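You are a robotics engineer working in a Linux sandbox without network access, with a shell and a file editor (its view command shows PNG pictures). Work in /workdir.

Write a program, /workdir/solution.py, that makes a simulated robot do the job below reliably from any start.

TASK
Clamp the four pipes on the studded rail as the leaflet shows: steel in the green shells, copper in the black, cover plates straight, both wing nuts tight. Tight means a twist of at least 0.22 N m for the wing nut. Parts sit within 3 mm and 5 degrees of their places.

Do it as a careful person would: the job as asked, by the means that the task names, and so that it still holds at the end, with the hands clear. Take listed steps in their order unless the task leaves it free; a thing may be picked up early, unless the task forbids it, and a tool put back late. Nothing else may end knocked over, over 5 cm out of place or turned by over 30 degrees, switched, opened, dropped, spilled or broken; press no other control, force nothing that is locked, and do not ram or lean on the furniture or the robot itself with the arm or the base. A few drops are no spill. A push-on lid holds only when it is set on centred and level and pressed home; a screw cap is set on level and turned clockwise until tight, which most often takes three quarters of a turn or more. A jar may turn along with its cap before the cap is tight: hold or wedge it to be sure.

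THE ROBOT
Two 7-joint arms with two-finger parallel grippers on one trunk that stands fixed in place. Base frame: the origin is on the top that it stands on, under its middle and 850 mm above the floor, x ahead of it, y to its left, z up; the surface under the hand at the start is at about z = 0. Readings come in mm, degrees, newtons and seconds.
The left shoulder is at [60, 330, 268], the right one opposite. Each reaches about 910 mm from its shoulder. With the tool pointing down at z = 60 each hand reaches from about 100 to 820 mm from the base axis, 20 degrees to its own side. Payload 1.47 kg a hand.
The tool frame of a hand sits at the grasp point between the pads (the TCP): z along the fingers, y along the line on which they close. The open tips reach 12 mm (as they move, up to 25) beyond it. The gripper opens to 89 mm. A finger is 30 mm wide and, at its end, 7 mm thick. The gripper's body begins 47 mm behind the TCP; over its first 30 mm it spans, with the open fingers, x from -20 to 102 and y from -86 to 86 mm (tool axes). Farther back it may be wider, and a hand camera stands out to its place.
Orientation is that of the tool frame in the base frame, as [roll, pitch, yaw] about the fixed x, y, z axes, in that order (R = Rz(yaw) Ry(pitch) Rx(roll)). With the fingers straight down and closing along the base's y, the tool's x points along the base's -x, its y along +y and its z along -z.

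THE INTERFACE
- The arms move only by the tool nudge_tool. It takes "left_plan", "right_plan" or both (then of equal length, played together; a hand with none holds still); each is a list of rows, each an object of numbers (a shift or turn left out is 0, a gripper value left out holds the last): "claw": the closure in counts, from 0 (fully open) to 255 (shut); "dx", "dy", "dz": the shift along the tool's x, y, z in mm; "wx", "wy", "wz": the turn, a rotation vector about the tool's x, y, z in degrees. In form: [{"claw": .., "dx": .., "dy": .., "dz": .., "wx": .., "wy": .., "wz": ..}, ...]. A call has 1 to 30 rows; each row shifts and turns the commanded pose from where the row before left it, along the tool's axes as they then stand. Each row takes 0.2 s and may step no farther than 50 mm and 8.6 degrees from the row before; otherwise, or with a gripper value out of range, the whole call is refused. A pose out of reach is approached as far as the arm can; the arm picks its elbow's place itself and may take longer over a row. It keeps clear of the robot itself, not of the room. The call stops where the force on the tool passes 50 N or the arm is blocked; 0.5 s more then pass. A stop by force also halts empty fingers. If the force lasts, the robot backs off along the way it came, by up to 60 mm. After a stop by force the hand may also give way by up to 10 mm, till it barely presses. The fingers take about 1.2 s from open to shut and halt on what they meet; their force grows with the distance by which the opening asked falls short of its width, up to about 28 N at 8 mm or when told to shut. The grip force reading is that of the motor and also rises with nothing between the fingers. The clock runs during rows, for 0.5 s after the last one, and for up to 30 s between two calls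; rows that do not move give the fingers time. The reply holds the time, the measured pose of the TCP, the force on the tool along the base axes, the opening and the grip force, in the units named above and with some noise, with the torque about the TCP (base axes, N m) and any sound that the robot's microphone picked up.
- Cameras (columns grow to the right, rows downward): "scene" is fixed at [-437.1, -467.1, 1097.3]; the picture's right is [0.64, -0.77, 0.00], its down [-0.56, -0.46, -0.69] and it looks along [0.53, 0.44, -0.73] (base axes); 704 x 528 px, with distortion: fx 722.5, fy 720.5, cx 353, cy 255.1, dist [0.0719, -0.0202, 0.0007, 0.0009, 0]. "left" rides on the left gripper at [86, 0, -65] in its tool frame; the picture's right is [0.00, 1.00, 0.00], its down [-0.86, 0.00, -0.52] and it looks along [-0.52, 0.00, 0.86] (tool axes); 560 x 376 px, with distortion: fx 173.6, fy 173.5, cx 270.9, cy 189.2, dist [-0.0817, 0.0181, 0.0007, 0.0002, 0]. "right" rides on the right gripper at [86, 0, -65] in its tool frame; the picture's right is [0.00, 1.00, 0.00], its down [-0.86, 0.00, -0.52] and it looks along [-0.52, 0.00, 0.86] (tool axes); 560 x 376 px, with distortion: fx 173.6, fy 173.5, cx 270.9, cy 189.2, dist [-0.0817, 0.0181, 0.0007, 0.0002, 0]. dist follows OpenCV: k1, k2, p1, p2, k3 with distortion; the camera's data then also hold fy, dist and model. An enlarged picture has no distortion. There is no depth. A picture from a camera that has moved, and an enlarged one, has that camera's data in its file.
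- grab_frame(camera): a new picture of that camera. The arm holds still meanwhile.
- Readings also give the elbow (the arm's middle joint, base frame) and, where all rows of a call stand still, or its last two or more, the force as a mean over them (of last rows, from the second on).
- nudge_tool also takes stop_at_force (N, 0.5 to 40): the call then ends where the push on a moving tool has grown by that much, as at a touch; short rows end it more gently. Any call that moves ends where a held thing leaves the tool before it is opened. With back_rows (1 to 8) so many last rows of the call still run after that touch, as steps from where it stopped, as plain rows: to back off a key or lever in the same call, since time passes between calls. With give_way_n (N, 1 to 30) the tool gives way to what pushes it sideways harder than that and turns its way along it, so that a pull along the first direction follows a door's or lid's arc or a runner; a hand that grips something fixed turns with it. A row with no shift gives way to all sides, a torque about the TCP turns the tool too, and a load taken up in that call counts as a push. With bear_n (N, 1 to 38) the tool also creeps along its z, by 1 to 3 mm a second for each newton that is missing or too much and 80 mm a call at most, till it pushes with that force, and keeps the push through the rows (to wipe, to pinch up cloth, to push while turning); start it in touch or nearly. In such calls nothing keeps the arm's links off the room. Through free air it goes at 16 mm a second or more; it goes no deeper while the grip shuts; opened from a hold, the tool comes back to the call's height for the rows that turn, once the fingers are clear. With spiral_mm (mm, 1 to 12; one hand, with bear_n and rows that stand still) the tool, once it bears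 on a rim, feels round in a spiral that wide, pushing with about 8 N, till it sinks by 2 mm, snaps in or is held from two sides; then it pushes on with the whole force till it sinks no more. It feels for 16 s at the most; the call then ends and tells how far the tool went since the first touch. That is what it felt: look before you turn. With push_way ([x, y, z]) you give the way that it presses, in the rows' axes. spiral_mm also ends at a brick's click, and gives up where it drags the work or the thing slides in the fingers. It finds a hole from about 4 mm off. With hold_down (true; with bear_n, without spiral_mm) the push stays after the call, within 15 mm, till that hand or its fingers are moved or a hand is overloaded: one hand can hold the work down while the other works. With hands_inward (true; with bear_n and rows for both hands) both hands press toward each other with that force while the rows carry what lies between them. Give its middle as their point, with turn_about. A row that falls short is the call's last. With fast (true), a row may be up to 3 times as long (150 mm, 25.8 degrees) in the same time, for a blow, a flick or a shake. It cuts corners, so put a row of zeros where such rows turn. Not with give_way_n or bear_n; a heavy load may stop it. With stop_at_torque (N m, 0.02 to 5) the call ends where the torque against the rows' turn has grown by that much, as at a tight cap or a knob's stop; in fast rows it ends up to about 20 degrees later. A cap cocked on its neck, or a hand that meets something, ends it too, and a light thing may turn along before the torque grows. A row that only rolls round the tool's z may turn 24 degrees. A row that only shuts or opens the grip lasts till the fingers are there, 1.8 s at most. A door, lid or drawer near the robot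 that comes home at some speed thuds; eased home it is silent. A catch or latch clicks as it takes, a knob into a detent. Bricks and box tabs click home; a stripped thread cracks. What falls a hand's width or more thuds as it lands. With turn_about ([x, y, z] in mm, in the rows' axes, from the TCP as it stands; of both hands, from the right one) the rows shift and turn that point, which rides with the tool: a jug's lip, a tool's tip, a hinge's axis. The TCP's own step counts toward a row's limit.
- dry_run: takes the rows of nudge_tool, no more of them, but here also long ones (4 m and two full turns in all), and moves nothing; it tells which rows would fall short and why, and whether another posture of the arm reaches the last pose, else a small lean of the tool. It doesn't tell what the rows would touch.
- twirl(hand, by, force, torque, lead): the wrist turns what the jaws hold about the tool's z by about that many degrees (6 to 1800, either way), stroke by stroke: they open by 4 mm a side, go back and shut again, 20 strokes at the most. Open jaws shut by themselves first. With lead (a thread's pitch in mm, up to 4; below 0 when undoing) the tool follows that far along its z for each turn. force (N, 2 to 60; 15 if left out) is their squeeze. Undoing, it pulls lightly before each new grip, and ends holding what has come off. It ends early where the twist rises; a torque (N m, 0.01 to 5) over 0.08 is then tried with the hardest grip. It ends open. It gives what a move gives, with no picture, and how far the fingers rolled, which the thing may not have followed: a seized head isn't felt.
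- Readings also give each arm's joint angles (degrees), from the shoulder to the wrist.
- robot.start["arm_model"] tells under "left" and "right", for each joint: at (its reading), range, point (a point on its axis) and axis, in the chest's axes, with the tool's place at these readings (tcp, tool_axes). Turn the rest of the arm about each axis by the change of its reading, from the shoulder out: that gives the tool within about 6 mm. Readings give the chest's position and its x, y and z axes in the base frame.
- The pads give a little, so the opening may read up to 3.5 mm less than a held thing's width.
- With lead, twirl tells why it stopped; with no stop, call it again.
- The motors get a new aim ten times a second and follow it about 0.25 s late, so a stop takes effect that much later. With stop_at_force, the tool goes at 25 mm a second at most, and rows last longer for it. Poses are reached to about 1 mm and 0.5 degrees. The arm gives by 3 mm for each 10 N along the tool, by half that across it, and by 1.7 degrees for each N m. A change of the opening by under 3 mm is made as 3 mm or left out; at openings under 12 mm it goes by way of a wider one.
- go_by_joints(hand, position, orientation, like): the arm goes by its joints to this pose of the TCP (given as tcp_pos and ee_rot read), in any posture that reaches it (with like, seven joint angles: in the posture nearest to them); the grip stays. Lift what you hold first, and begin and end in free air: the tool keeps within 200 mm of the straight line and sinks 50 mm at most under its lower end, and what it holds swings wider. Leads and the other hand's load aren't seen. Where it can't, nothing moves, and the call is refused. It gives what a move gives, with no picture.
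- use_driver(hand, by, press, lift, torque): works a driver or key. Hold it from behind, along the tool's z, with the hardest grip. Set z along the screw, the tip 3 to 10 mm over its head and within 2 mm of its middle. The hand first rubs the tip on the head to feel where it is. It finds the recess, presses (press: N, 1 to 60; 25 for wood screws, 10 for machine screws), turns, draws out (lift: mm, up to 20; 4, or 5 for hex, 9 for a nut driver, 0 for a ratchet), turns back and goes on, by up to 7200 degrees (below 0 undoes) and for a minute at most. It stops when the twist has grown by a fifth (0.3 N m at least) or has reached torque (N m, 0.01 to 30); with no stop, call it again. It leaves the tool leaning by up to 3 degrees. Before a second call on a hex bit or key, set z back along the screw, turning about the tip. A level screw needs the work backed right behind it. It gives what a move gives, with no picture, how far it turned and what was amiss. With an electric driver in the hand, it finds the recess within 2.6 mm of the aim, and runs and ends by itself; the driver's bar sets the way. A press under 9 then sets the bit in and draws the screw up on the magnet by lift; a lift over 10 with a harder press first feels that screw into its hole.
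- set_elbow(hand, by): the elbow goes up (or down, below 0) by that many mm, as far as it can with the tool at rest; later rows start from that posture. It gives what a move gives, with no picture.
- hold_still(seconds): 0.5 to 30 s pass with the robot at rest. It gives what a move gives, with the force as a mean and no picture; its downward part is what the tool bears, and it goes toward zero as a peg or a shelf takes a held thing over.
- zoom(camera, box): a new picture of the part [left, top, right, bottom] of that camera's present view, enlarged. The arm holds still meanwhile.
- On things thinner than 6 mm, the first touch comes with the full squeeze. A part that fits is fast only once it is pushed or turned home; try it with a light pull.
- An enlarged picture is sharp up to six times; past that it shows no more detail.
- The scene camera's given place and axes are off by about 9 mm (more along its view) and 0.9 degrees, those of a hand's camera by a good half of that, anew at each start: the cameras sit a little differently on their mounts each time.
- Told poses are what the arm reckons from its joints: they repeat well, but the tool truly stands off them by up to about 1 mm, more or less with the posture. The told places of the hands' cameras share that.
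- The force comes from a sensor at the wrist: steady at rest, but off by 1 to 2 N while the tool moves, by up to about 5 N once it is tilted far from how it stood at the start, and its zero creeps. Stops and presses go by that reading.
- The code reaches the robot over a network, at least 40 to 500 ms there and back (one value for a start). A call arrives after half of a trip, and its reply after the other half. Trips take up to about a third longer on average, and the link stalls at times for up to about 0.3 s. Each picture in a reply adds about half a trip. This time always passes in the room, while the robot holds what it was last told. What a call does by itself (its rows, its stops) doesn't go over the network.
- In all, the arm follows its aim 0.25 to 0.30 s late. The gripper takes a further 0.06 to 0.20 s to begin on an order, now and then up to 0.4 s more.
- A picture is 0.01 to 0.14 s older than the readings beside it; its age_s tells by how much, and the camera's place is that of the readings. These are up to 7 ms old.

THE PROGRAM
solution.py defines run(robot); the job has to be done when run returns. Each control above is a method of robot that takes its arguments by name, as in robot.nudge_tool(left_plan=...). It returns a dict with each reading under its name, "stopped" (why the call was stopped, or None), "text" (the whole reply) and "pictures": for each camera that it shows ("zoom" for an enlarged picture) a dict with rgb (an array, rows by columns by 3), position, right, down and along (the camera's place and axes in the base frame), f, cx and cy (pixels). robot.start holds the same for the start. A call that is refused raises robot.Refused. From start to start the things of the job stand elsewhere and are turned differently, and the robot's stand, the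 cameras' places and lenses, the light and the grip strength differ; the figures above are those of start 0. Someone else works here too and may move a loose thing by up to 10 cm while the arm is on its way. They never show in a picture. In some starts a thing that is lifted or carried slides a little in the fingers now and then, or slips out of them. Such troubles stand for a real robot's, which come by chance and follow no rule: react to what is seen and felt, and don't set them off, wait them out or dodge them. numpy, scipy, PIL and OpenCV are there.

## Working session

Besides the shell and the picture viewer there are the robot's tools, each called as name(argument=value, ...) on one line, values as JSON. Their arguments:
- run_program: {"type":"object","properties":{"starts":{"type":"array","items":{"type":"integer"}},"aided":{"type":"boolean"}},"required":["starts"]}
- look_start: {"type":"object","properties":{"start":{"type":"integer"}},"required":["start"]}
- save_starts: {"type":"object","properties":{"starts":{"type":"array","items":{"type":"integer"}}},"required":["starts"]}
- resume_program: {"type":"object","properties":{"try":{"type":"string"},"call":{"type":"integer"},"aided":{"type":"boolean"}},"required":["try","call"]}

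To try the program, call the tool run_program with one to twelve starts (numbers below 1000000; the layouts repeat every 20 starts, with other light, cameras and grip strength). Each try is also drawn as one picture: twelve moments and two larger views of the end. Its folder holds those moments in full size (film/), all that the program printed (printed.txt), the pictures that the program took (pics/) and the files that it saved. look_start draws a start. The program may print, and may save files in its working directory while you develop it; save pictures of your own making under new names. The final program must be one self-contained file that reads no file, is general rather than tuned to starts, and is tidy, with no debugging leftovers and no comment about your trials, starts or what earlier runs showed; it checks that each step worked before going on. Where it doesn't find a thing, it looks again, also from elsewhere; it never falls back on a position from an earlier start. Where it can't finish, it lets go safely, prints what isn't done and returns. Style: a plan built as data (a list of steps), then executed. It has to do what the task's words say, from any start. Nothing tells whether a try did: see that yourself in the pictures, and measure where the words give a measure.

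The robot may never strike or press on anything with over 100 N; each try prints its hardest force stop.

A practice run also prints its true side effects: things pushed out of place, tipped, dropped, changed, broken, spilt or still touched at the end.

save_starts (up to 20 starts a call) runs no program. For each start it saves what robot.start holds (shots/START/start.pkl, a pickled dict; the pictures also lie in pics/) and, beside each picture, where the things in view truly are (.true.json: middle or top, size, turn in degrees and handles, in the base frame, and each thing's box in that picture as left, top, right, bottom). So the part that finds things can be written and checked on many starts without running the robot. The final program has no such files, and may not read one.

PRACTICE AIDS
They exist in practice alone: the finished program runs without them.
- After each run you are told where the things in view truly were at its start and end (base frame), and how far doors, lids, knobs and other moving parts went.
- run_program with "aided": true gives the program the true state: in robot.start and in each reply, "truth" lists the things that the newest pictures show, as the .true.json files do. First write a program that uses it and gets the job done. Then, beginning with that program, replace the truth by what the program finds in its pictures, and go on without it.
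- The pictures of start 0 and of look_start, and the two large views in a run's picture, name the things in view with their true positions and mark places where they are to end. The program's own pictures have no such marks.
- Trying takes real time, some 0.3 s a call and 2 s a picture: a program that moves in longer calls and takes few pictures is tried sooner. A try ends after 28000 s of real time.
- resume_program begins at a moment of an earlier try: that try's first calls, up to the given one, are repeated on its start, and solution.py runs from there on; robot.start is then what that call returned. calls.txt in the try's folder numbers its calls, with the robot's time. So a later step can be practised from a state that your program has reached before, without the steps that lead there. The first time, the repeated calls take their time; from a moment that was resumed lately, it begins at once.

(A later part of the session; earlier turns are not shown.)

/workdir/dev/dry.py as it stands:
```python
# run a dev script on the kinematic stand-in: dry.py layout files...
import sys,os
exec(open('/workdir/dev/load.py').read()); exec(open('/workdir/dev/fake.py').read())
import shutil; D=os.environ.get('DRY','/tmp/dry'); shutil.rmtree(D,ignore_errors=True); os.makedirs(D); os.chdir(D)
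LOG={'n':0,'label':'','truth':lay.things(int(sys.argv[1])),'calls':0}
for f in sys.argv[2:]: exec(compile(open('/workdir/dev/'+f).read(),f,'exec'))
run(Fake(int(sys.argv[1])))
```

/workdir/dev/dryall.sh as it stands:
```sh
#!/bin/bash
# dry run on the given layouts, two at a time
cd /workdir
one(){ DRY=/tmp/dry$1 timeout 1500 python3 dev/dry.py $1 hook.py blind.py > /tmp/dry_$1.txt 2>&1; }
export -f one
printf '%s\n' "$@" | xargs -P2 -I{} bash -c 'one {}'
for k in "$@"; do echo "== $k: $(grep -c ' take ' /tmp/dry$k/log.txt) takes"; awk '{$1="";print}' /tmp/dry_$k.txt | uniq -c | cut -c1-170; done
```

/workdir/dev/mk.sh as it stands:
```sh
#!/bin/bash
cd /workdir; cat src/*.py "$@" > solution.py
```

```bash
cd /workdir && cat src/d_hand.py
```

```text
# ---------------------------------------------------------------- arms

GAPS, CLAWS = [0, 4, 7.9, 18.8, 30, 37, 54.1, 71.9, 88.8], [255, 245, 230, 200, 170, 150, 100, 50, 0]
WIDE_OPEN = GAPS[-1]
JOINT_WEIGHTS = np.array([1.0, 1.0, 0.8, 0.8, 0.6, 0.6, 0.35])
USUAL_POSTURE = np.array([0.0, -20.0, 0.0, 120.0, 0.0, 80.0, 0.0])
SCATTER = np.random.default_rng(0).normal(0, 1, (32, 7))
PARKED = np.array([56.0, -36.0, -50.0, 98.0, -27.0, 105.0, 0.0])
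SELF_MARGIN = 26.0      # nearer to itself than this, the robot swerves or stalls
FIXED_BY_HABIT = np.array([0.2, 0.4, 0.4, 0.2, 0.5, 0.3, 0.0])


def between(a, b, count):
    """Poses on the straight way from a to b, without a itself."""
    six = untwist(inverse(a) @ b)
    return [a @ twist(six * (i + 1) / count) for i in range(count)]


def row(way=(0, 0, 0), spin=(0, 0, 0)):
    return dict(zip(('dx', 'dy', 'dz', 'wx', 'wy', 'wz'), map(float, (*way, *spin))))


class Cell:
    """The robot and what it knows of the bench."""

    def __init__(self, robot):
        self.robot, self.reading = robot, robot.start
        self.random = np.random.default_rng(0)
        self.board, self.rail, self.parts = None, None, []
        self.last_seen = {}     # for a kind, where one of its parts went missing
        self.eyes = {}          # for a spot on the bench, from where it was last looked at
        self.hands = [Hand(self, side) for side in ('right', 'left')]

    def call(self, control, **arguments):
        try:
            reply = getattr(self.robot, control)(**arguments)
        except self.robot.Refused as refusal:
            raise Refusal(f'{control} was refused: {refusal}') from refusal
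        if 'left_tcp_pos' in reply:
            self.reading = reply
        return reply

    def count(self, kind):
        return sum(part.kind is kind for part in self.parts)

    def lose(self, part):
        self.parts.remove(part)
        self.last_seen[part.kind] = np.r_[part.pose[:2, 3], BOARD_TOP]

    def screens(self, without=None):
        """What may hide a part: the tall things on the bench, and the parts that are not carried."""
        if self.board is None:
            return ROBOT_FEET + UNSEEN
        absent = [without] + [hand.load for hand in self.hands]
        return (ROBOT_FEET + moved(self.board, TALL_FIXTURE) + moved(self.rail, RAIL_SOLIDS)
                + [solid for part in self.parts if part not in absent for solid in part.solids()])

    def solids(self, without=None):
        """All that stands on the bench."""
        return [TABLE] + ([] if self.board is None else moved(self.board, FLAT_FIXTURE)) + self.screens(without)

    def robot_solids(self):
        """The mast and the arms up to their wrists, roughly."""
        balls = [np.c_[hand.chain.balls(hand.joints[None])[0][0], hand.chain.ball_radius][:-5] for hand in self.hands]
        return [(shift(*ball[:3]), np.full(3, 0.85 * ball[3])) for ball in np.vstack([*balls, MAST_BALLS])]

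    def ground(self, points):
        """The height of what lies under each point."""
        local = apply(inverse(self.board), points)[..., :2]
        return np.max([(pose[2, 3] + half[2]) * (np.abs(local - pose[:2, 3]) < half[:2] - 2).all(-1) for pose, half in SUPPORTS], 0)


class Hand:
    """An arm with its gripper."""

    def __init__(self, cell, side):
        self.cell, self.side = cell, side
        start = cell.robot.start
        self.chain = Chain(start['arm_model'][side], shift(*start['chest position']), side == 'left')
        self.aim, self.camera = self.pose, CAMERA
        self.bias = np.eye(4)       # how this arm finds the rail, compared with the right one
        self.load, self.load_pose = None, None      # the part in the fingers, and its pose in the tool's frame
        self.load_origin, self.load_seen = None, None       # where it was taken, and how it last showed; None once it has turned

    def read(self, name):
        return np.array(self.cell.reading[f'{self.side}_{name}'], float)

    @property
    def pose(self):
        pose = shift(*self.read('tcp_pos'))
        pose[:3, :3] = Rotation.from_euler('xyz', self.read('ee_rot'), degrees=True).as_matrix()
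        return pose

    @property
    def joints(self):
        return self.read('joint angles')

    @property
    def gap(self):
        return float(self.read('finger_gap'))

    @property
    def other(self):
        return next(hand for hand in self.cell.hands if hand is not self)

    def body(self):
        """The gripper and its load as balls in the tool's frame."""
        balls = gripper_balls(self.gap)
        if self.load:
            carried = self.load.kind.balls
            balls = np.vstack([balls, np.c_[apply(self.load_pose, carried[:, :3]), carried[:, 3]]])
        return balls

    def balls(self, joints, body):
        """The arm and a body on its tool, for each posture, as centres and radii."""
        arm, tools = self.chain.balls(joints)
        return np.concatenate([arm, apply(tools, body[:, :3])], 1), np.r_[self.chain.ball_radius, body[:, 3]]

    def room(self, joints, body, other_joints=PARKED, without=None):
        """For each posture, how much room the arm has from the bench, and from the mast, the other arm and itself."""
        centres, radii = self.balls(joints, body)
        its_centres, its_radii = self.other.balls(other_joints[None], self.other.body())
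        link = np.r_[self.chain.ball_link, np.full(len(body), 7)]
        moving, far, near = link > 1, link > 4, link < 3
        robot = np.min([distance_between_balls(centres, radii, its_centres[0], its_radii),
                        distance_between_balls(centres[:, moving], radii[moving], MAST_BALLS[:, :3], MAST_BALLS[:, 3]),
                        distance_between_balls(centres[:, far], radii[far], centres[:, near], radii[near])], 0)
        bench = (distance_to_boxes(centres[:, moving], self.cell.solids(without)) - radii[moving]).min(1)
        return bench, robot - SELF_MARGIN

    def postures(self, poses, body, margin=0.0, like=PARKED, without=None):
        """Costs and postures at the first pose from which the tool can go on through the others, best first."""
        seeds = np.vstack([like, self.joints, self.joints + 30 * SCATTER[:10], USUAL_POSTURE + 45 * SCATTER])
        first, able = self.chain.solve(poses[0], seeds)
        first = joints = first[able & (self.chain.slack(first) > 8)]
        worst = np.full(len(first), 50.0)
        for pose in poses:
            if not len(first):
                return []
            following, able = self.chain.solve(pose, joints)
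            bench, robot = self.room(following, body, without=without)
            ease = np.minimum(robot - margin / 2, 2 * self.chain.slack(following) - 16)
            able &= (np.abs(following - joints).max(1) < 60) & (ease > 0) & (bench > margin)
            first, joints, worst = first[able], following[able], np.minimum(worst, ease)[able]
        cost = (np.linalg.norm((first - self.joints) * JOINT_WEIGHTS, axis=1) / 2 + 3000 / (worst + 8)
                + np.linalg.norm((first - USUAL_POSTURE) * FIXED_BY_HABIT, axis=1))
        found = []
        for i in np.argsort(cost):
            if all(np.abs(first[i] - joints).max() > 12 for _, joints in found):
                found.append((cost[i], first[i]))
        return found

    def route(self, goal, margin):
        """Postures that lead to the goal along free, straight ways in the joints; None if none is found."""
        body, nodes, known = self.body(), [self.joints, goal], {}
        ends = np.minimum(np.min(self.room(np.array(nodes), body, self.other.joints), 0) - 1, margin)
        end_points = self.chain.balls(np.array(nodes))[1][:, :3, 3]

        def free(joints):
            away = np.linalg.norm(self.chain.balls(joints)[1][:, None, :3, 3] - end_points, axis=2)
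            return np.min(self.room(joints, body, self.other.joints), 0) > np.minimum((ends + 0.15 * away).min(1), margin)

        def way_is_free(i, j):
            if (i, j) not in known:
                count = int(np.abs((nodes[i] - nodes[j]) * JOINT_WEIGHTS).max() / 1.5) + 3
                known[i, j] = known[j, i] = free(np.linspace(nodes[i], nodes[j], count)).all()
            return known[i, j]

        for spread in (None, 0, 50, 80, 120, 200):
            if spread is not None:
                extra = self.way_points(nodes[0], goal, spread)
                nodes += list(extra[free(extra)]) if len(extra) else []
            lengths = np.linalg.norm((np.array(nodes)[:, None] - np.array(nodes)) * JOINT_WEIGHTS, axis=2) + 15
            queue, reached = [(0.0, 0.0, [0])], set()
            while queue:
                _, length, path = heapq.heappop(queue)
                if path[-1] in reached or (len(path) > 1 and not way_is_free(*path[-2:])):
                    continue
                if path[-1] == 1:
                    return [nodes[i] for i in path]
                reached.add(path[-1])
                for i in set(range(len(nodes))) - reached:
                    total = length + lengths[path[-1], i]
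                    heapq.heappush(queue, (total + lengths[i, 1] * (i != 1), total, path + [i]))
        return None

    def way_points(self, start, goal, spread):
        """Postures between two others, with the tool raised, and scattered by so many mm."""
        found, random = [], self.cell.random
        for share, rise in itertools.product((0, 0, 0.33, 0.67, 1, 1), (20, 70, 160, 280)):
            seed = start + share * (goal - start) + random.normal(0, spread / 8, 7)
            joints, able = self.chain.solve(shift(*random.normal(0, spread, 2), rise) @ self.chain.tool(seed), [seed], 10)
            found += list(joints[able & (self.chain.slack(joints) > 8)])
        return np.unique(found, axis=0)

    def travel(self, poses, like=PARKED):
        """Goes through free air to the first pose, in a posture that suits the others too."""
        self.other.park()
        self.go_to([joints for _, joints in self.postures(poses, gripper_balls(self.gap), like=like)[:4]])

    def park(self):
        if np.abs(self.joints - PARKED).max() > 10:
            self.go_to([PARKED])

    def go_to(self, postures):
        """Takes up the first of these postures to which there is a free way."""
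        for margin, joints in itertools.product((18.0, 6.0), postures):
            if way := self.route(joints, margin):
                for start, end in zip(way, way[1:]):
                    self.swing(start, end)
                return
        raise Trouble(f'the {self.side} arm finds no free way')

    def swing(self, start, end):
        """Goes straight in the joints, in stages that keep the tool near its own straight line and that the robot accepts."""
        points, goal = self.chain.balls(np.linspace(start, end, 9))[1][:, :3, 3], self.chain.tool(end)
        bulge = np.linalg.norm(points - np.linspace(points[0], points[-1], 9), axis=1).max()
        if bulge < 120 and points[:, 2].min() > points[[0, -1], 2].min() - 30:
            with contextlib.suppress(Refusal):
                angles = Rotation.from_matrix(goal[:3, :3]).as_euler('xyz', degrees=True)
                return self.arrive(self.move('go_by_joints', hand=self.side, position=goal[:3, 3].tolist(),
                                             orientation=angles.tolist(), like=end.tolist()), goal)
        if np.abs(end - start).max() < 20:
            return self.glide(goal)
        self.swing(start, (start + end) / 2)
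        self.swing((start + end) / 2, end)

    def move(self, control, **arguments):
        """Makes a move, tells why it stopped, if it did, and minds that the load is still held."""
        gap = self.gap
        stopped = self.cell.call(control, **arguments)['stopped']
        self.aim = self.pose
        if part := self.load:
            part.pose = self.pose @ self.load_pose
            if 'left the tool' in str(stopped) or self.gap < max(gap - 6, gap / 2):
                self.cell.call('hold_still', seconds=1.5)
                self.load_seen = None
                if self.gap > 1.5:
                    raise Trouble(f'the {part.kind.name} has turned in the fingers')
                self.load = None
                self.cell.lose(part)
                raise Trouble(f'the {part.kind.name} slipped out of the fingers')
        return stopped

    def arrive(self, stopped, goal):
        distance, degrees = apart(goal, self.pose)
        if stopped or distance > 4 or degrees > 3:
            raise Trouble(f'the {self.side} arm did not get there: {stopped or "it fell short"}')
        self.aim = goal

    def nudge(self, rows, **options):
        return self.move('nudge_tool', **{f'{self.side}_plan': rows}, **options)

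    def rows(self, goal, step):
        distance, degrees = apart(self.aim, goal)
        poses = [self.aim] + between(self.aim, goal, int(np.clip(max(distance / step, degrees / 7), 0, 29)) + 1)
        return [row(*np.split(untwist(inverse(a) @ b), 2)) for a, b in zip(poses, poses[1:])]

    def glide(self, goal, step=25.0):
        """Goes straight to a pose."""
        self.arrive(self.nudge(self.rows(goal, step)), goal)

    def approach(self, goal):
        """Goes straight to a pose that is near to things, ready to stop at a touch."""
        self.arrive(self.nudge(self.rows(goal, 5), stop_at_force=7), goal)

    def retreat(self, goal):
        """Goes straight toward a pose in free air, as far as the arm can."""
        self.nudge(self.rows(goal, 20))

    def feel(self, goal, force=4.0, step=4.0):
        """Goes slowly toward a pose, and tells whether a touch ended the way."""
        touched = bool(self.nudge(self.rows(goal, step), stop_at_force=force))
        if not touched:
            self.aim = goal
        return touched

    def press(self, force, rows, way=-UP, **options):
        """Bears down, or another way, through these rows."""
        return self.nudge(rows, bear_n=force, push_way=(way @ self.aim[:3, :3]).tolist(), **options)

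    def claw(self, closure):
        aim = self.aim
        if not self.nudge([{'claw': closure}]):
            self.aim = aim

    def open(self, gap):
        self.load = None
        if abs(gap - self.gap) > 2:
            self.claw(round(float(np.interp(gap, GAPS, CLAWS))))

    def shut(self):
        self.claw(255)
```

```bash
cd /workdir && cat src/g_handle.py
```

```text
# ---------------------------------------------------------------- taking and putting

def look_at(hand, part, margin):
    return snap(hand, apply(part.pose, part.kind.shape.corners), margin)


def nearest_twin(kind, pose, like):
    return min((pose @ twin for twin in kind.twins), key=lambda twin: apart(twin, like)[1])


def fit_on_rail(cell, view, part, pose):
    """The fit of a part near a level pose on the rail."""
    kind, solids = part.kind, [solid for other in cell.parts if other is not part for solid in other.solids()]
    if kind.cap_tint:
        return fit_pipe(view, kind, pose, solids, 20, 1.5)
    fits = [fit_part([view], kind, pose @ turn(z=yaw), solids, [2, 2, 0.01, 0.01, 0.01, 5], [3, 2, 1.2, 0.8, 0.6]) for yaw in (0, 9, -9)]
    return max(fits, key=lambda fit: fit.evidence)


def remeasure(cell, hand, part, radius):
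    """Measures a part anew from where the hand is; it is lost if it does not show within the radius."""
    kind, view = part.kind, look_at(hand, part, radius + 8)
    if part.pose[2, 3] > SEAT:
        fit = fit_on_rail(cell, view, part, part.pose)
    else:
        fit = identify(cell, [view], kind, part.pose[:3, 3], radius, part.pose, part)
    if fit.quality > kind.least:
        part.pose = nearest_twin(kind, fit.pose, part.pose)
    elif kind.cap_tint or part.pose[2, 3] < SEAT:       # what is on a stud cannot have left it
        cell.lose(part)
        raise Trouble(f'the {kind.name} is not where it was')


def grasp(hand, part, grip):
    """Goes in along the fingers and shuts them on the part."""
    tool, opening = part.pose @ grip.pose, hand.gap
    short, narrow = (1.5, max(grip.width - 3.7, 1.5)) if grip.final else (5, 3)      # any hold will do to lay a nut elsewhere
    hand.approach(tool @ shift(z=-30))
    if not hand.feel(tool, 5) or apart(hand.pose, tool)[0] < short:
        hand.shut()
        if narrow < hand.gap < grip.width + short + 0.5:
            x, _, z, _, pitch, _ = untwist(inverse(hand.pose) @ tool)
            hand.load, hand.load_pose = part, twist([x, 0, z, 0, pitch, 0]) @ inverse(grip.pose)
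            return
        hand.open(opening)
    hand.retreat(tool @ shift(z=-HOVER))
    raise Trouble(f'the fingers did not get hold of the {part.kind.name}')


def seen_in_hand(hand, slides=()):
    """The load's pose in the tool's frame, as the camera shows it; a slide (down, and tipped) has to fit clearly better than none."""
    part, pose = hand.load, hand.pose @ hand.load_pose
    if part.kind.cap_tint:
        return hand.load_pose
    view = snap(hand, apply(pose, part.kind.shape.corners), 12)
    guesses = [nudged(pose, [0, 0, down, 0, tipped, 0], hand.pose) for down, tipped in ((0, 0), *slides)]
    fits = [fit_part([view], part.kind, guess, [], [3, 0.3, 2, 0.5, 5, 1], [4, 3, 2, 1.2, 0.8, 0.6], hand.pose) for guess in guesses]
    return inverse(hand.pose) @ max(fits, key=lambda fit: fit.quality + 0.14 * (fit is fits[0])).pose


def take(cell, part, carry):
    hand, grip, planned = carry.hand, carry.grip, part.pose
    hand.open(carry.opening)
    hand.travel(way_in(planned @ grip.pose), carry.taking)
    remeasure(cell, hand, part, 12)
    if max(apart(planned, part.pose)) > 9 or finger_room(cell.solids(part), (part.pose @ grip.pose)[None], [hand.gap, grip.width])[0] < -0.5:
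        raise Trouble(f'the {part.kind.name} needs another grip')
    grasp(hand, part, grip)
    hand.load_origin, hand.load_seen = part.pose, seen_in_hand(hand)
    hand.retreat(shift(z=headroom(part.kind, part.pose)) @ hand.aim)


def bring(hand, goal, like):
    """Carries the load to above a goal, and allows for its sliding in the fingers on the way."""
    kind = hand.load.kind
    hand.travel(way_down(kind, goal, inverse(hand.load_pose)), like)
    seen = seen_in_hand(hand, ((4, 0), (4, 7), (4, -7)))
    distance, degrees = apart(hand.load_seen, seen)
    if distance > 1 or degrees > 1.5:
        hand.load_pose, hand.load_seen = seen @ inverse(hand.load_seen) @ hand.load_pose, seen


def lower(hand, goal, start=12.0):
    """Lets the load down to a goal until it touches; a nut stays just short of that, or it may spring out."""
    tool = goal @ inverse(hand.load_pose)
    hand.approach(shift(z=start) @ tool)
    hand.feel(shift(z=0.5 if hand.load.kind is NUT else -2.5) @ tool, 3, 2)


def release(hand):
    """Opens a little, and draws back to where the camera sees the part."""
    rise, start = headroom(hand.load.kind, hand.load.pose), hand.aim
    hand.open(openings(hand.gap)[1])
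    if start[2, 2] > -0.99:
        hand.retreat(start @ shift(z=-30))
    hand.retreat(shift(z=start[2, 3] + rise - hand.aim[2, 3]) @ hand.aim)


def put_down(cell, hand, goal, like=PARKED):
    """Sets the load on the bench."""
    part = hand.load
    bring(hand, goal, like)
    lower(hand, goal)
    release(hand)
    part.pose = goal
    remeasure(cell, hand, part, 20)


def rake_out(cell, part, rake):
    """Pushes a part to where it can be taken."""
    hand, poker, planned = rake.hand, rake.poker, part.pose
    if poker.pipe:
        take(cell, poker.pipe, poker.fetch)
        hand.travel(rake.poses()[:1], rake.posture)
    else:
        hand.open(30)
        hand.travel(rake.poses()[:1], rake.posture)
        remeasure(cell, hand, part, 12)
        if apart(planned, part.pose)[0] > 4:
            raise Trouble(f'the {part.kind.name} needs another push')
        hand.shut()
    hand.approach(rake.pose(back=20))
    if not hand.feel(rake.pose(), 3, 3) or apart(hand.pose, rake.start)[0] < 2.5:
        hand.feel(rake.pose(1), 6)
        part.pose = shift(*0.6 * (hand.pose - rake.start)[:3, 3]) @ part.pose
        hand.retreat(shift(*-3 * unit(rake.way)) @ hand.aim)
    hand.retreat(hand.aim @ shift(*-poker.hover * poker.end[:3, 2]))
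    if poker.pipe:
        cell.lose(part)
        put_down(cell, hand, hand.load_origin, poker.fetch.taking)
    else:
        hand.open(50)
        remeasure(cell, hand, part, 15 + 0.6 * np.linalg.norm(rake.way))


# ---------------------------------------------------------------- mounting

PITCH, SNUG, TIGHT = 1.25, 0.13, 0.37       # the thread's pitch, and torques in N m


def above(hand, goal):
    """How high the load is above its goal."""
    return (hand.pose @ hand.load_pose)[2, 3] - goal[2, 3]


def pecks(hand, goal):
    """Sets the load on the stud's tip, at its goal and then round it; yields how far the stud goes into its hole."""
    rim = STUD_TIP - goal[2, 3] + hand.load.kind.shape.half[2]
    for x, y in [(0, 0), *arc(0, 0, 1.6, count=7), *arc(0, 0, 3.2, count=13)]:
        hand.glide(shift(x, y, rim + 4) @ goal @ inverse(hand.load_pose))
        hand.press(4, [{}] * 13, give_way_n=1.5)
        yield rim - above(hand, goal)
        hand.retreat(shift(z=rim + 4 - above(hand, goal)) @ hand.aim)


def rail_in(cell, view):
    return fit_rail(cell, [view], view.hand.bias @ cell.rail, [2, 2, 0.01, 0.01, 0.01, 1], [4, 3, 2, 1.2, 0.8, 0.6]).pose


def measure_mounted(cell, hand, part):
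    """The poses of a part and of the rail, as one view shows both, so that the camera's errors cancel."""
    points = apply(part.pose, part.kind.shape.corners)
    if part.kind.cap_tint:
        points = np.vstack([part.pose[:3, 3], points[(points - part.pose[:3, 3]) @ hand.pose[:3, 0] > 0]])
    view = snap(hand, points, 25)
    fit = fit_on_rail(cell, view, part, part.pose)
    if fit.quality < 0.6 * part.kind.least:
        raise Trouble(f'the {part.kind.name} does not show in its place')
    rail = rail_in(cell, view)
    distance, degrees = apart(rail, hand.bias @ cell.rail)
    if distance > 2.5 or degrees > 1:
        find_rail(cell, hand)
        rail = rail_in(cell, view)
    return fit.pose, rail


def make_sure(cell, hand, part, grip, place):
    """Checks that a part sits in its place, and sets it right if it does not."""
    for leeway in (1.4, 1.6, 1.9, 2.2):
        part.pose, rail = measure_mounted(cell, hand, part)
        goal = nearest_twin(part.kind, rail @ place, part.pose)
        distance, degrees = apart(part.pose, goal)
        along = abs((inverse(goal) @ part.pose)[0, 3])
        if distance < 3 and degrees < 2.5 and (along < leeway or not part.kind.cap_tint):
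            part.pose, part.placed = cell.rail @ place, True
            return
        grip = min((other for _, other, _ in usable_grips(cell, part)), key=lambda other: sum(apart(other.pose, grip.pose)), default=grip)
        hand.open(openings(grip.width)[1])
        hand.travel(way_in(part.pose @ grip.pose), hand.joints)
        grasp(hand, part, grip)
        hand.glide(shift(z=1.5) @ hand.aim)
        lower(hand, goal, 1.5)
        release(hand)
        part.pose = goal
    raise Trouble(f'the {part.kind.name} does not stay in its place')


def lay_on(cell, carry, place):
    """Mounts the shell, pipe or plate that is held, giving way to whatever guides it."""
    hand, goal = carry.hand, carry.goal
    part = hand.load
    if part.kind.cap_tint:
        hand.approach(shift(z=12) @ goal @ inverse(hand.load_pose))
        hand.press(6, [{}] * 13, give_way_n=1.5)
    elif any(depth > 4 for depth in pecks(hand, goal)):
        for _ in range(3):
            if (height := above(hand, goal) - part.kind.overreach) > 2.5:
                hand.press(4, [{}] * min(30, 5 + int(height / 1.5)), give_way_n=1.5)
    if not -3 < above(hand, goal) < (9 if part.kind.cap_tint else 5 + part.kind.overreach):
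        raise Misfit(f'the {part.kind.name} did not come to its seat')
    aside = part.pose[:2, 3] - goal[:2, 3]
    release(hand)
    part.pose = shift(*aside) @ goal
    make_sure(cell, hand, part, carry.grip, place)


def start_thread(hand, goal):
    """Turns the nut onto its stud until it holds a light pull, and gives its pose then."""
    nut = hand.load
    for depth in pecks(hand, goal):
        if depth < 1:
            continue
        first, down = nut.pose, -UP @ hand.aim[:3, :3]
        hand.press(5, [row(spin=7.5 * down)] * 24, give_way_n=1.5, turn_about=hand.load_pose[:3, 3].tolist())
        last = nut.pose
        hand.press(3, [{}] * 5, UP, give_way_n=1.5)
        if above(hand, last) < 2.5:
            return shift(*(first + last)[:2, 3] / 2 - goal[:2, 3], last[2, 3] - goal[2, 3]) @ goal @ turn(z=180)
        hand.nudge([row(spin=-7.5 * down)] * 24)
    raise Misfit('the thread did not take')


def screw_on(cell, carry, place):
    """Mounts the nut that is held, half a turn at a time, and tightens it."""
    hand, nut, grip = carry.hand, carry.hand.load, carry.grip.pose
    nut.pose, nut.placed = start_thread(hand, carry.goal), True
    turned, torque = 180.0, 0.0
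    while torque < TIGHT:
        if turned > 172:
            hand.open(50)
            hand.nudge([{'wz': -22.5}] * 8)
            nut.pose, turned, idle, snug = nut.pose @ turn(z=180), turned - 180, hand.read('wrist_torque')[2], torque > SNUG / 2
            hand.glide(shift(z=1) @ nut.pose @ grip)
            hand.shut()
        start = hand.pose
        if snug:
            hand.nudge([{'wz': 2.5}] * 2 + [{}] * 2)
        else:
            snug = hand.nudge([{'wz': 12, 'dz': PITCH / 30}] * 15, stop_at_torque=SNUG)
        degrees = (untwist(inverse(start) @ hand.pose)[5] + 90) % 360 - 90
        nut.pose, turned = nut.pose @ twist([0, 0, -PITCH * degrees / 360, 0, 0, -degrees]), turned + degrees
        torque = hand.read('wrist_torque')[2] - idle
        if nut.pose[2, 3] < carry.goal[2, 3] - 3:
            raise Trouble('the wing nut does not get tight')
    hand.open(50)
    hand.retreat(shift(z=HOVER) @ hand.aim)
    if nut.pose[2, 3] > carry.goal[2, 3] + 3:
        raise Trouble('the wing nut jams above its seat')
```

```bash
cd /workdir && (timeout 560 bash dev/dryall.sh 16 12 2>&1 | tail -70)
```

```text
== 16: 22 takes
      1  rake black shell [ -8. -29. 0.] PIPE
      1  rake black shell [ -0. -120. 0.] PIPE
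      1  rake black shell [ -60. -104. 0.]
== 12: 19 takes
```

```bash
cd /workdir && bash dev/mk.sh dev/hook.py && python3 -m py_compile solution.py && cat dev/hook.py
```

```text
# ======== development hooks
import pickle, time, inspect
np.set_printoptions(precision=2,suppress=True,linewidth=170)
LOG={'n':0,'label':'','truth':None,'calls':0}
_view_init=View.__init__
def _saving_init(self,picture,hand):
    _view_init(self,picture,hand)
    fr=inspect.stack(0)[2]; L=fr.frame.f_locals; cell=hand.cell
    if fr.function.startswith('<') or fr.function=='look_at': fr=inspect.stack(0)[3]; L=fr.frame.f_locals
    kind=L.get('kind') or getattr(L.get('part'),'kind',None)
    LOG['n']+=1; self.name='v%03d_%s%s'%(LOG['n'],fr.function.replace('_',''),'-'+hand.side[0]+('-'+kind.name.split()[0] if kind and fr.function!='survey' else ''))
    extra={k:L[k] for k in('point','radius','spot') if k in L}
    if 'part' in L and L['part'] in cell.parts: extra['part']=cell.parts.index(L['part'])
    pickle.dump(dict(png=cv2.imencode('.png',self.rgb)[1].tobytes(),f=self.focal,cx=self.centre[0],cy=self.centre[1],tool=self.tool,gap=self.gap,side=hand.side,camera=hand.camera,truth=LOG['truth'],extra=extra,rail=cell.rail,board=cell.board,robot=cell.robot_solids(),call=LOG['calls'],joints=[h.joints for h in cell.hands],parts=[(p.kind.name,p.pose,p.placed) for p in cell.parts],load=(hand.load.kind.name,hand.load_pose) if hand.load else None),open(self.name+'.pkl','wb'))
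View.__init__=_saving_init
_call=Cell.call
def _logging_call(self,control,**a):
    LOG['calls']+=1
    try: r=_call(self,control,**a)
    except Refusal as e: note('REFUSED',e,a,[h.joints for h in self.hands]); raise
    if r.get('truth') is not None: LOG['truth']=r['truth']
    return r
Cell.call=_logging_call
def note(*a): print(*a,file=open('log.txt','a'))
def things_of(t): return t['things'] if isinstance(t,dict) else t
_print=print
def print(*a,**k):
    if 'file' in k: return _print(*a,**k)
    note('##',round(LOG.get('t',0)),'call',LOG['calls'],*a)
    if not str(a[0]).startswith('Done'): _print(round(LOG.get('t',0)),*a)
def truth_near(kind,p):
    ts=[t for t in things_of(LOG['truth'] or []) if t['name'].split()[0]==kind.name.split()[0]]
    if not ts: return 'no truth'
    t=min(ts,key=lambda t:np.linalg.norm(np.array(t['centre'])-p)); return 'err %s (yaw %s tilt %s)'%((p-np.array(t['centre'])).round(1),t['yaw'],t['tilt'])
def yaw_of(P): return round(float(np.degrees(np.arctan2(P[1,0],P[0,0]))),1)
def wrap(name,after=None,before=None):
    f=globals()[name]
    def g(*a,**k):
        if before: before(*a,**k)
        r=f(*a,**k)
        if after: after(r,*a,**k)
        return r
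    globals()[name]=g
def state(cell):
    ix=lambda p: cell.parts.index(p) if p else None
    return dict(board=cell.board,rail=cell.rail,parts=[(p.kind.name,p.pose,p.placed) for p in cell.parts],hands=[(h.camera,h.aim,ix(h.load),h.load_pose,h.load_origin,h.load_seen) for h in cell.hands],bias=[h.bias for h in cell.hands],reading={k:v for k,v in cell.reading.items() if k not in('pictures','truth')},start={k:(v if k!='pictures' else {c:{**p,'rgb':p['rgb'].shape} for c,p in v.items()}) for k,v in cell.robot.start.items() if k!='truth'},calls=LOG['calls'])
def save_state(cell,name): pickle.dump(state(cell),open('s%03d_%s.pkl'%(LOG['calls'],name),'wb'))
def f1(x): return np.round(x,1)
wrap('identify',lambda f,cell,views,kind,point,*a,**k: note('  identify',[v.name for v in views],(point-cell.board[:3,3]).round(),'->',f1(f.pose[:3,3]-cell.board[:3,3]),'yaw',yaw_of(f.pose),'up',f.pose[2,:3],'q %.2f'%f.quality,truth_near(kind,f.pose[:3,3])))
wrap('fit_on_rail',lambda f,cell,view,part,pose: note('  on rail',view.name,f1(untwist(inverse(pose)@f.pose)),'q %.2f'%f.quality,truth_near(part.kind,f.pose[:3,3])))
wrap('fit_rail',lambda f,cell,views,*a: note('  rail',[v.name for v in views],f1(f.pose[:3,3]),yaw_of(f.pose),'q %.2f'%f.quality))
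wrap('take',None,lambda cell,part,c: note(' take',LOG['calls'],part.kind.name,f1(part.pose[:3,3]-cell.board[:3,3]),c.hand.side,'FINAL' if c.final else 'stage','w %.1f o %.0f'%(c.grip.width,c.opening),'at',f1(c.grip.pose[:3,3]+c.grip.pose[:3,2]*finger_reach(c.grip.width)),'lean %.0f -> %.0f'%(angle((part.pose@c.grip.pose)[:3,2],-UP),angle((c.goal@c.grip.pose)[:3,2],-UP)),'goal',f1(c.goal[:3,3]-cell.board[:3,3]),'tip %.0f'%angle(c.goal[:3,2],UP)))
wrap('grasp',lambda r,hand,part,grip: note('  gap',hand.gap,'force',hand.read('force'),f1(untwist(hand.load_pose@grip.pose))))
wrap('seen_in_hand',lambda r,hand,*a: note('  in hand',LOG['n'],f1(untwist(r@inverse(hand.load_pose))[3:]),f1(r[:3,3]-hand.load_pose[:3,3]),'gap',hand.gap,truth_near(hand.load.kind,(hand.pose@hand.load_pose)[:3,3])))
wrap('release',None,lambda hand: note('  release at',f1(untwist(inverse(hand.cell.rail)@hand.load.pose)[:3]),hand.read('force')))
wrap('choose_part',None,lambda cell,step: save_state(cell,'choose'))
_move=Hand.move
def _noting_move(self,control,**a):
    p,t=self.pose,self.cell.reading['time_s']
    try: return _move(self,control,**a)
    finally:
        r=self.cell.reading; LOG['t']=r['time_s']
        _print(LOG['calls'],round(r['time_s']),self.side[0],control[:5],*[k[:6] for k in a if k in('bear_n','spiral_mm','stop_at_force','stop_at_torque')],self.joints.round(),f1(self.pose[:3,3]),self.gap,self.read('force'),self.read('wrist_torque')[2],(r['stopped'] or '')[:150],file=open('moves.txt','a'))
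        if r['stopped'] or 'bear_n' in a or 'stop_at_torque' in a or a.get(self.side+'_plan',[{}])[0]=={'wz':2.5}: note('    move',LOG['calls'],{k:v for k,v in a.items() if k in('bear_n','spiral_mm','stop_at_force','stop_at_torque')},f1(self.pose[:3,3]-p[:3,3]),'turn %.0f gap %.0f'%(untwist(inverse(p)@self.pose)[5],self.gap),'F',self.read('force'),'T',self.read('wrist_torque'),'%.1fs'%(r['time_s']-t),(r['stopped'] or '')[:70])
Hand.move=_noting_move
wrap('rake_out',lambda r,cell,part,d: note('  raked to',f1(part.pose[:3,3]-cell.board[:3,3])),lambda cell,part,d: note(' rake',LOG['calls'],part.kind.name,f1(part.pose[:3,3]-cell.board[:3,3]),d.hand.side,'by',d.way.round(),'tool z',d.start[:3,2],'y',d.start[:3,1],'end',f1((d.start@d.poker.end)[:3,3]-cell.board[:3,3]),(d.start@d.poker.end)[:3,2],'PIPE' if d.poker.pipe else ''))
wrap('calibrate',lambda r,hand: note('  camera',hand.side,f1(untwist(inverse(CAMERA)@hand.camera))))
def restore_state(robot,S,fresh=True):
    """A cell in a saved state; the readings are the robot's if fresh."""
    now=robot.start; st=dict(S['start']); st['pictures']={c:{**p,'rgb':np.zeros(p['rgb'],np.uint8)} for c,p in st['pictures'].items()}
    robot.start=st; cell=Cell(robot); cell.reading=now if fresh and 'left_tcp_pos' in now else S['reading']
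    kinds={k.name:k for k in(GREEN,BLACK,STEEL,COPPER,PLATE,NUT)}
    cell.board,cell.rail=S['board'],S['rail']; cell.parts=[Part(kinds[n],P,pl) for n,P,pl in S['parts']]
    for h,(h.camera,h.aim,i,h.load_pose,h.load_origin,h.load_seen) in zip(cell.hands,S['hands']): h.load=None if i is None else cell.parts[i]
    for h,b in zip(cell.hands,S.get('bias',[])): h.bias=b
    LOG['calls']=S['calls']; return cell
```

```bash
cd /workdir && cat src/e3_find.py src/e4_setup.py
```

```text
# ---------------------------------------------------------------- finding parts

@dataclass(eq=False)
class Fit:
    quality: float
    evidence: float
    pose: np.ndarray


def laid(kind, pose, height):
    """A pose raised or lowered until the part's lowest point is at a height."""
    return shift(z=height - apply(pose, kind.shape.corners)[:, 2].min()) @ pose


def seated(cell, kind, pose, eye, flat=False):
    """A pose slid along the line of sight until the part touches what is under it; if flat, what is under its middle."""
    way = (pose[:3, 3] - eye) / (eye[2] - pose[2, 3])
    steps = np.arange(-30, 40, 0.2)[:, None, None] * way
    points = apply(pose, kind.shape.points[::3]) + steps
    touching = (points[..., 2] <= cell.ground(pose[:3, 3] + steps if flat else points) + 0.1).any(1)
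    return shift(*steps[np.argmax(touching), 0]) @ pose


def lying_poses(cell, kind, point, margin):
    """The poses in which a part may lie at a point: flat on something, or leaning over the board's edge."""
    bases = [(np.eye(4), float(cell.ground(point)))]
    local = apply(inverse(cell.board @ BOARD[0]), point)[:2]
    for axis, beyond in enumerate(np.abs(local) - BOARD[1][:2]):
        if -margin < beyond < kind.shape.half[0]:
            edge = np.cross(UP, cell.board[:3, axis] * np.sign(local[axis]))
            bases += [(twist([0, 0, 0, *edge * tilt]), 0.0) for tilt in (14, 28)]
    for rest, (tilt, height) in itertools.product(kind.rests, bases):
        for yaw in np.arange(0, 180 if abs(rest[2, 2]) > 0.99 else 360, kind.yaw_step):
            yield laid(kind, shift(*point) @ tilt @ turn(z=yaw) @ rest, height)


def fit_part(views, kind, pose, solids, spread, reaches, axes=np.eye(4)):
    """The fit near a pose; the spread is along and round the given axes."""
    pose = refine(views, kind.shape, kind.colour, pose, spread, reaches, solids, axes)
    return Fit(*judge(views, kind.shape, kind.colour, pose, solids), pose)


def fit_pipe(view, kind, pose, solids, along, aside):
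    """The fit of a pipe that may lie so far along and aside from a pose, by the coloured caps on its ends."""
    tint, eye = view.tone @ np.float32(kind.cap_tint), view.camera[:3, 3]
    ring = np.array([(x, *point) for x in (-109, 109) for point in arc(0, 0, kind.shape.half[1], count=73)])
    points, normals = apply(pose, ring), unit(ring * (0, 1, 1)) @ pose[:3, :3].T
    facing = (unit(eye - points) * normals).sum(1) > 0.25
    seen = facing & view.shows(view.where(points), 6) & ~hidden_by([*solids, *view.fingers()], eye, points)
    if seen.sum() < 10:
        return Fit(0.0, 0.0, pose)
    for fineness in (1, 0.25):
        steps = [np.linspace(-reach, reach, count) * fineness for reach, count in ((along, 25), (aside, 13), (aside / 2, 7))]
        moves = np.array(list(itertools.product(*steps)))
        trials = np.array([pose @ twist([x, y, 0, 0, 0, yaw]) for x, y, yaw in moves])
        inner, cap, outer = (sample(tint, view.where(apply(trials, ring[seen] * (1 + x / 109, 1, 1)))) for x in (-2.5, 0, 2.5))
        merits = (cap - 0.6 * inner - 0.4 * outer).sum(1)
        pose = trials[np.argmax(merits * (1 - moves ** 2 @ (0, 0.003, 0.015)))]
    return Fit(merits.max() / max(seen.sum(), 0.5 * facing.sum()), merits.max(), pose)


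def polish(cell, views, kind, pose, solids):
    """The best fit of a lying part near a pose; it lies flat unless a tilt fits clearly better."""
    eye, depth = views[0].camera[:3, 3], 0.01 if len(views) < 2 else 2
    if kind.cap_tint:
        unrolled = pose @ turn(x=-np.degrees(np.arctan2(pose[2, 1], pose[2, 2])))
        return fit_pipe(views[-1], kind, seated(cell, kind, unrolled, eye), solids, 10, 8)
    free = fit_part(views, kind, seated(cell, kind, pose, eye), solids, [4, 4, depth, 7, 7, 7], [4, 3, 2, 1.5])
    free = fit_part(views, kind, seated(cell, kind, free.pose, eye), solids, [3, 3, depth, 5, 5, 5], [2, 1.2, 0.8])
    ups = [(rest @ twin)[2, :3] for rest in kind.rests for twin in kind.twins]
    up = min(ups, key=lambda up: angle(up, free.pose[2, :3]))
    if (tilt := angle(up, free.pose[2, :3])) > 16:
        return free
    level = seated(cell, kind, free.pose @ aligning(up, free.pose[2, :3]), eye, flat=True)
    flat = fit_part(views, kind, level, solids, [3, 3, 0.01, 0.01, 0.01, 4], [2.5, 1.5, 1, 0.8])
    return flat if flat.quality > free.quality - 0.07 * (tilt < 7) else free


def level_wings(cell, pose):
    """A nut's pose with its wings as level as the ground lets them be: it rolls at the least touch."""
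    ups = [(rest @ twin)[2, :3] for rest in NUT.rests for twin in NUT.twins if rest[2, 0] == 0]
    level = pose @ aligning(min(ups, key=lambda up: angle(up, pose[2, :3])), pose[2, :3])
    height = cell.ground(pose[:3, 3] + [(*edge, 0) for edge in arc(0, 0, 4)]).max()
    for roll in sorted(range(-36, 37, 3), key=abs):
        trial = laid(NUT, level @ turn(z=roll), height)
        points = apply(trial, NUT.shape.points)
        if (points[:, 2] > cell.ground(points) - 0.5).all():
            return trial
    return pose


def on_top(cell, views, kind, pose, solids, without):
    """For a part that would be partly inside others at a pose, the fit that has it lying on them; else None."""
    others = [part for part in cell.parts if part is not without and part.pose[2, 3] < SEAT]
    ways = np.arange(40)[:, None] * unit(views[0].camera[:3, 3] - pose[:3, 3])
    points = apply(pose, kind.shape.filling) + ways[:, None]
    clear = distance_to_boxes(points, [solid for part in others for solid in part.solids()]).min(1) > -1.5
    if clear[0] or any(np.linalg.norm(pose[:3, 3] + ways - part.pose[:3, 3], axis=1).min() < 12 for part in others):
        return None
    pose = shift(*ways[np.argmax(clear)]) @ pose
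    if kind.cap_tint:
        return fit_pipe(views[-1], kind, pose, solids, 10, 8)
    pose = fit_part(views, kind, pose, solids, [4, 4, 4, 7, 7, 7], [4, 3, 2, 1.5]).pose
    return fit_part(views, kind, pose, solids, [3, 3, 3, 5, 5, 5], [2, 1.2, 0.8])


def identify(cell, views, kind, point, radius, guess=None, without=None):
    """The best fit of a part within a radius of a point, in any way that it may lie."""
    solids = in_the_way(views, cell.screens(without) + moved(cell.board, [LEAFLET_RIM]), point, radius + kind.shape.half[0])
    expected = [] if guess is None else [polish(cell, views, kind, guess, solids)]
    if expected and kind.cap_tint:
        return expected[0]
    scanners = [Scanner(view, kind.colour, view.scale(point), kind.grain) for view in views]
    trials = [scanners[0].place(kind.shape, pose, radius) for pose in lying_poses(cell, kind, point, radius)]
    trials.sort(key=lambda trial: -trial[0])
    for scanner in scanners[1:]:
        eye = views[0].camera[:3, 3]
        trials = [(merit + scanner.place(kind.shape, seated(cell, kind, pose, eye), 4)[0], pose) for merit, pose in trials[:40]]
        trials.sort(key=lambda trial: -trial[0])
    fits = expected + [polish(cell, views, kind, pose, solids) for _, pose in trials[:kind.trials]]
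    raised = [top for fit in fits if (top := on_top(cell, views, kind, fit.pose, solids, without)) and top.quality > 1.5 * kind.least]
    fit = max(fits + raised, key=lambda fit: fit.evidence)
    return Fit(fit.quality, fit.evidence, level_wings(cell, fit.pose)) if kind is NUT and fit not in raised else fit


def signs_of(view, kind, size):
    """For each pixel, how much it looks like a piece of a part of this kind and size."""
    span = size * view.scale(view.point(view.size / 2, 20))
    edges = np.sort([blur(layer, 0.35 * span) for layer in view.edges()], 0)
    if kind is NUT:
        return blur(cv2.dilate(view.likeness(kind.colour), np.ones((9, 9))), 0.2 * span) * edges[:4].mean(0) / 0.25
    return view.likeness(kind.colour) * np.minimum(edges[-1 if kind.cap_tint else -3] / 0.04, 1)


def likely_points(cell, view, kind):
    """Points at which a view may show a part that is not yet known, the likeliest first."""
    step, size = 3, min(kind.shape.half[0], 40)
    xs, ys = np.meshgrid(np.arange(-300, 320, step), np.arange(-620, 560, step), indexing='ij')
    grid = apply(cell.board, np.c_[xs.ravel(), ys.ravel(), np.full(xs.size, 20)])
    pixels = view.where(grid).reshape(*xs.shape, 2)
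    signs = sample(signs_of(view, kind, size), pixels) * view.shows(pixels)
    while True:
        lit = np.flatnonzero(signs > 0.02)
        hiding = [(pose, half + 5) for pose, half in cell.screens() + view.robot]
        signs.flat[lit[hidden_by(hiding, view.camera[:3, 3], grid[lit])]] = 0
        heap = blur(signs, 0.45 * size / step)
        if heap.max() < 0.12:
            return
        point = grid[np.argmax(heap)]
        signs[np.linalg.norm(grid - point, axis=1).reshape(xs.shape) < size] = 0
        yield point


def examine(cell, hand, kind, point, radius, guess=None):
    """Looks closely round a point, and adds the part that shows there, if there is a new one."""
    size = kind.shape.half[0]
    fit = identify(cell, [snap(hand, point, size + radius)], kind, point, radius, guess)
    if guess is None and not kind.cap_tint and 0.5 < fit.quality / kind.least < 1.8:      # perhaps only a piece of the part was met
        fit = identify(cell, [snap(hand, fit.pose[:3, 3], 2 * size + 6)], kind, fit.pose[:3, 3], size + 6, fit.pose)
    if fit.quality > kind.least and distance_to_boxes(fit.pose[None, :3, 3], cell.screens())[0] > min(kind.shape.half.min() - 2, 6):
        cell.parts.append(Part(kind, fit.pose))
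        return True
    return False


def discover(cell, view, kind):
    """Adds the parts that a view shows, at their places on the board or elsewhere."""
    for home in apply(cell.board, np.reshape(kind.homes, (-1, 3))):
        if view.shows(view.where(home), 30) and distance_to_boxes(home[None], cell.screens())[0] > 3:
            examine(cell, view.hand, kind, home, 8, shift(*home - cell.board[:3, 3]) @ cell.board)
    failures = 0
    for point in likely_points(cell, view, kind):
        if failures > 2 or cell.count(kind) >= kind.count:
            break
        failures += not examine(cell, view.hand, kind, point, 0.5 * kind.shape.half[0] + 6)


def survey(cell, kinds, near=None):
    """Looks over the bench, from one side and then from another, until all parts of these kinds are known."""
    spots = list(apply(cell.board, SPOTS))
    if near is not None:
        spots = [near, near] + sorted(spots, key=lambda spot: np.linalg.norm(spot - near))
    for spot in spots * 2:
        missing, key = [kind for kind in kinds if cell.count(kind) < kind.count], tuple(np.round(spot / 20))
        if not missing:
            break
        if hand := go_to_see(cell, spot, 310, (14, 4, 26), unlike=cell.eyes.get(key)):
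            view = snap(hand, spot, 190)
            cell.eyes[key] = view.camera[:3, 3]
            for kind in missing:
                discover(cell, view, kind)

# ---------------------------------------------------------------- finding the board and the rail

CLEAR_HEIGHT = 400.0        # at this height the fingers are above all that stands on the bench


def fit_camera(views, camera):
    """The camera's place on the tool, near a guess, from which the fingers would show as they do."""
    shapes = [finger_shape(view.gap) for view in views]
    for spread, reaches in (([6, 6, 8, 0.01, 0.01, 0.01], [9, 6, 4, 2.5, 1.5, 1]), ([3, 3, 3, 0.6, 0.6, 0.6], [1.5, 1, 0.7, 0.7])):
        sights = [(view, shape, 'black', [], lambda six: inverse(camera @ twist(six))) for view, shape in zip(views, shapes)]
        camera = camera @ twist(adjust(sights, spread, reaches))
    outlines = [Outline(view, shape, inverse(camera)) for view, shape in zip(views, shapes)]
    evidence = sum(outline.evidence('black') for outline in outlines)
    return Fit(evidence / (sum(outline.weights.sum() for outline in outlines) + 1), evidence, camera)


def calibrate(hand):
    """Finds how a hand's camera sits on its mount; where the fingers show poorly, against another background."""
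    guesses = [CAMERA] + [CAMERA @ shift(x, y, z) for x, y in arc(0, 0, 8, count=7) for z in (-7, 7)]
    fits = []
    for yaw in (None, 180, 0):
        if yaw is not None:
            hand.travel([shift(320, hand.chain.points[0, 1] / 2, CLEAR_HEIGHT) @ turn(z=yaw) @ DOWN])
        views = []
        for gap in (30, WIDE_OPEN):
            hand.open(gap)
            corners = itertools.product((16, -16), (hand.gap / 2 + 10, -hand.gap / 2 - 10), (finger_reach(hand.gap), -12))
            views.append(snap(hand, apply(hand.pose, list(corners)), 14))
        fits += [fit_camera(views, guess) for guess in guesses]
        best = max(fits, key=lambda fit: fit.quality)
        if best.quality > 0.45:
            break
    if best.quality < 0.2:
        raise Trouble(f'the {hand.side} camera does not show its fingers')
    hand.camera = best.pose


def match_board(view):
    """The board's pose at which its outline best parts grey from wood, and how many mm of it do."""
    step, low, high = 4, np.array([-300, -1000]), np.array([900, 1100])
    xs, ys = np.meshgrid(*map(np.arange, low, high, (step, step)), indexing='ij')
    pixels = view.where(np.dstack([xs, ys, np.full(xs.shape, BOARD_TOP / 2)]))
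    wood = (sample(view.likeness('wood'), pixels) - 0.5) * view.shows(pixels)
    across, along = np.meshgrid(*[np.arange(-150, 151) * step] * 2, indexing='ij')
    matches = []
    for yaw in np.arange(-24, 25, 1.5):
        local = apply(inverse(turn(z=yaw) @ BOARD[0]), np.dstack([across, along, 0 * along]))
        beyond = (np.abs(local[..., :2]) - BOARD[1][:2]).max(-1)
        merits = cv2.filter2D(wood, -1, np.sign(beyond) * (np.abs(beyond) < 16), borderType=cv2.BORDER_CONSTANT)
        best = np.argmax(merits)
        matches.append((merits.flat[best] * step * step / 16, shift(xs.flat[best], ys.flat[best]) @ turn(z=yaw)))
    return max(matches, key=lambda match: match[0])


def find_board(cell):
    hand = cell.hands[0]
    for y in (0, -150, 150):
        hand.travel([shift(310, y, CLEAR_HEIGHT) @ turn(z=180) @ DOWN])
        view = snap(hand, (250, y, 0), 700)
        length, board = match_board(view)
        if length > 600:
            cell.board = cell.rail = board
            spread = [5, 5, 0.01, 0.01, 0.01, 1.25]
            cell.board = cell.rail = refine([view], BOARD_SHAPE, 'steel', board, spread, [10, 6, 4, 3], cell.screens())
            return
    raise Trouble('the board was not found')


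def fit_rail(cell, views, rail, spread, reaches):
    """The fit of the rail and the shells on it, near a pose."""
    placed = [part for part in cell.parts if part.placed]
    pieces = [(RAIL, None, shift(z=SEAT), None)] + [(part.kind.shape, part.kind.colour, inverse(cell.rail) @ part.pose, part)
                                                    for part in placed if part.kind in (GREEN, BLACK)]
    others = {piece[3]: [solid for part in cell.parts if part is not piece[3] and part.pose[2, 3] > SEAT for solid in part.solids()]
              for piece in pieces}
    sights = [(view, shape, colour, moved(rail @ inverse(cell.rail), others[part]) + view.fingers(),
               lambda six, seen=inverse(view.camera) @ rail, place=place: seen @ twist(six) @ place)
              for view in views for shape, colour, place, part in pieces]
    six = adjust(sights, spread, reaches)
    outlines = [(Outline(view, shape, place(six), solids), colour) for view, shape, colour, solids, place in sights]
    evidence = sum(outline.evidence(colour) for outline, colour in outlines)
    return Fit(evidence / (sum(outline.weights.sum() for outline, _ in outlines) + 50), evidence, rail @ twist(six))


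def view_rail(cell, hand, height, margin):
    """Views of the rail from above each stud, from two sides that are as far apart as the arm allows."""
    views, corners = [], apply(cell.rail, [(x, y, SEAT) for x in (-50, 50) for y in (-100, 100)])
    for y, yaws in ((-STUD_Y, (180, 0, 90, -90)), (STUD_Y, (0, 180, -90, 90))):
        tools = [cell.rail @ shift(0, y, height) @ turn(z=yaw) @ DOWN for yaw in yaws]
        for tool in itertools.islice((tool for tool in tools if hand.postures([tool], hand.body(), margin=15)), 2):
            with contextlib.suppress(Trouble):
                hand.travel([tool])
                views.append(snap(hand, corners, margin))
    return views


def straighten_camera(hand, views, rail):
    """Turns a hand's camera about the finger tips until its views agree on where the bare rail is."""
    def camera(values):
        return shift(z=22) @ turn(*values[6:]) @ shift(z=-22) @ hand.camera

    sights = [(view, RAIL, None, view.fingers(),
               lambda values, tool=view.tool: inverse(tool @ camera(values)) @ rail @ twist(values[:6]) @ shift(z=SEAT)) for view in views]
    hand.camera = camera(adjust(sights, [2, 2, 0.1, 0.01, 0.01, 1, 0.7, 0.7, 0.7], [4, 3, 2, 1.5, 1, 0.7]))


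def measure_rail(cell, hand):
    """The rail's pose as one arm finds it."""
    hand.open(WIDE_OPEN)
    for radius, yaws, height in ((25, 6, 255), (120, 40, 330)):
        if len(views := view_rail(cell, hand, height, radius)) < 2:
            continue
        top = cell.rail @ shift(z=SEAT)
        scanner = Scanner(views[0], None, views[0].scale(top[:3, 3]), 1.2)
        _, top = max((scanner.place(RAIL, top @ turn(z=yaw), radius) for yaw in np.arange(-yaws, yaws + 1, 1.5)), key=lambda trial: trial[0])
        fit = max((fit_rail(cell, views, guess, [3, 3, 2, 0.01, 0.01, 1.5], [4, 3, 2, 1.5, 1, 1, 0.7])
                   for guess in (top @ shift(z=-SEAT), cell.rail)), key=lambda fit: fit.evidence)
        if fit.quality > 0.1:
            if not any(part.placed for part in cell.parts):
                straighten_camera(hand, views, shift(z=-fit.pose[2, 3]) @ fit.pose)
                fit = fit_rail(cell, views, fit.pose, [2, 2, 2, 0.01, 0.01, 1], [3, 2, 1.5, 1, 0.7])
            return shift(z=-fit.pose[2, 3]) @ fit.pose
    raise Trouble('the rail was not found')


def find_rail(cell, hand):
    """Measures the rail anew, and takes what is on it along."""
    rail = inverse(hand.bias) @ measure_rail(cell, hand)
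    for part in cell.parts:
        if part.pose[2, 3] > SEAT:
            part.pose = rail @ inverse(cell.rail) @ part.pose
    cell.rail = rail


def get_ready(cell):
    """Finds the board, the rail and the parts."""
    for hand in cell.hands:
        hand.retreat(shift(z=max(CLEAR_HEIGHT - hand.aim[2, 3], 0)) @ hand.aim)
    for hand in cell.hands:
        calibrate(hand)
    find_board(cell)
    right, left = cell.hands
    find_rail(cell, right)
    distance, degrees = apart(cell.board, cell.rail)
    if distance < 25 and degrees < 4:       # the rail stands on its mark then, and shows best where the board is
        cell.board = cell.rail
    with contextlib.suppress(Trouble):
        left.bias = measure_rail(cell, left) @ inverse(cell.rail)
    survey(cell, [PLATE, GREEN, BLACK, NUT])
    survey(cell, [COPPER, STEEL], apply(cell.board, STEEL.homes[1]))
```

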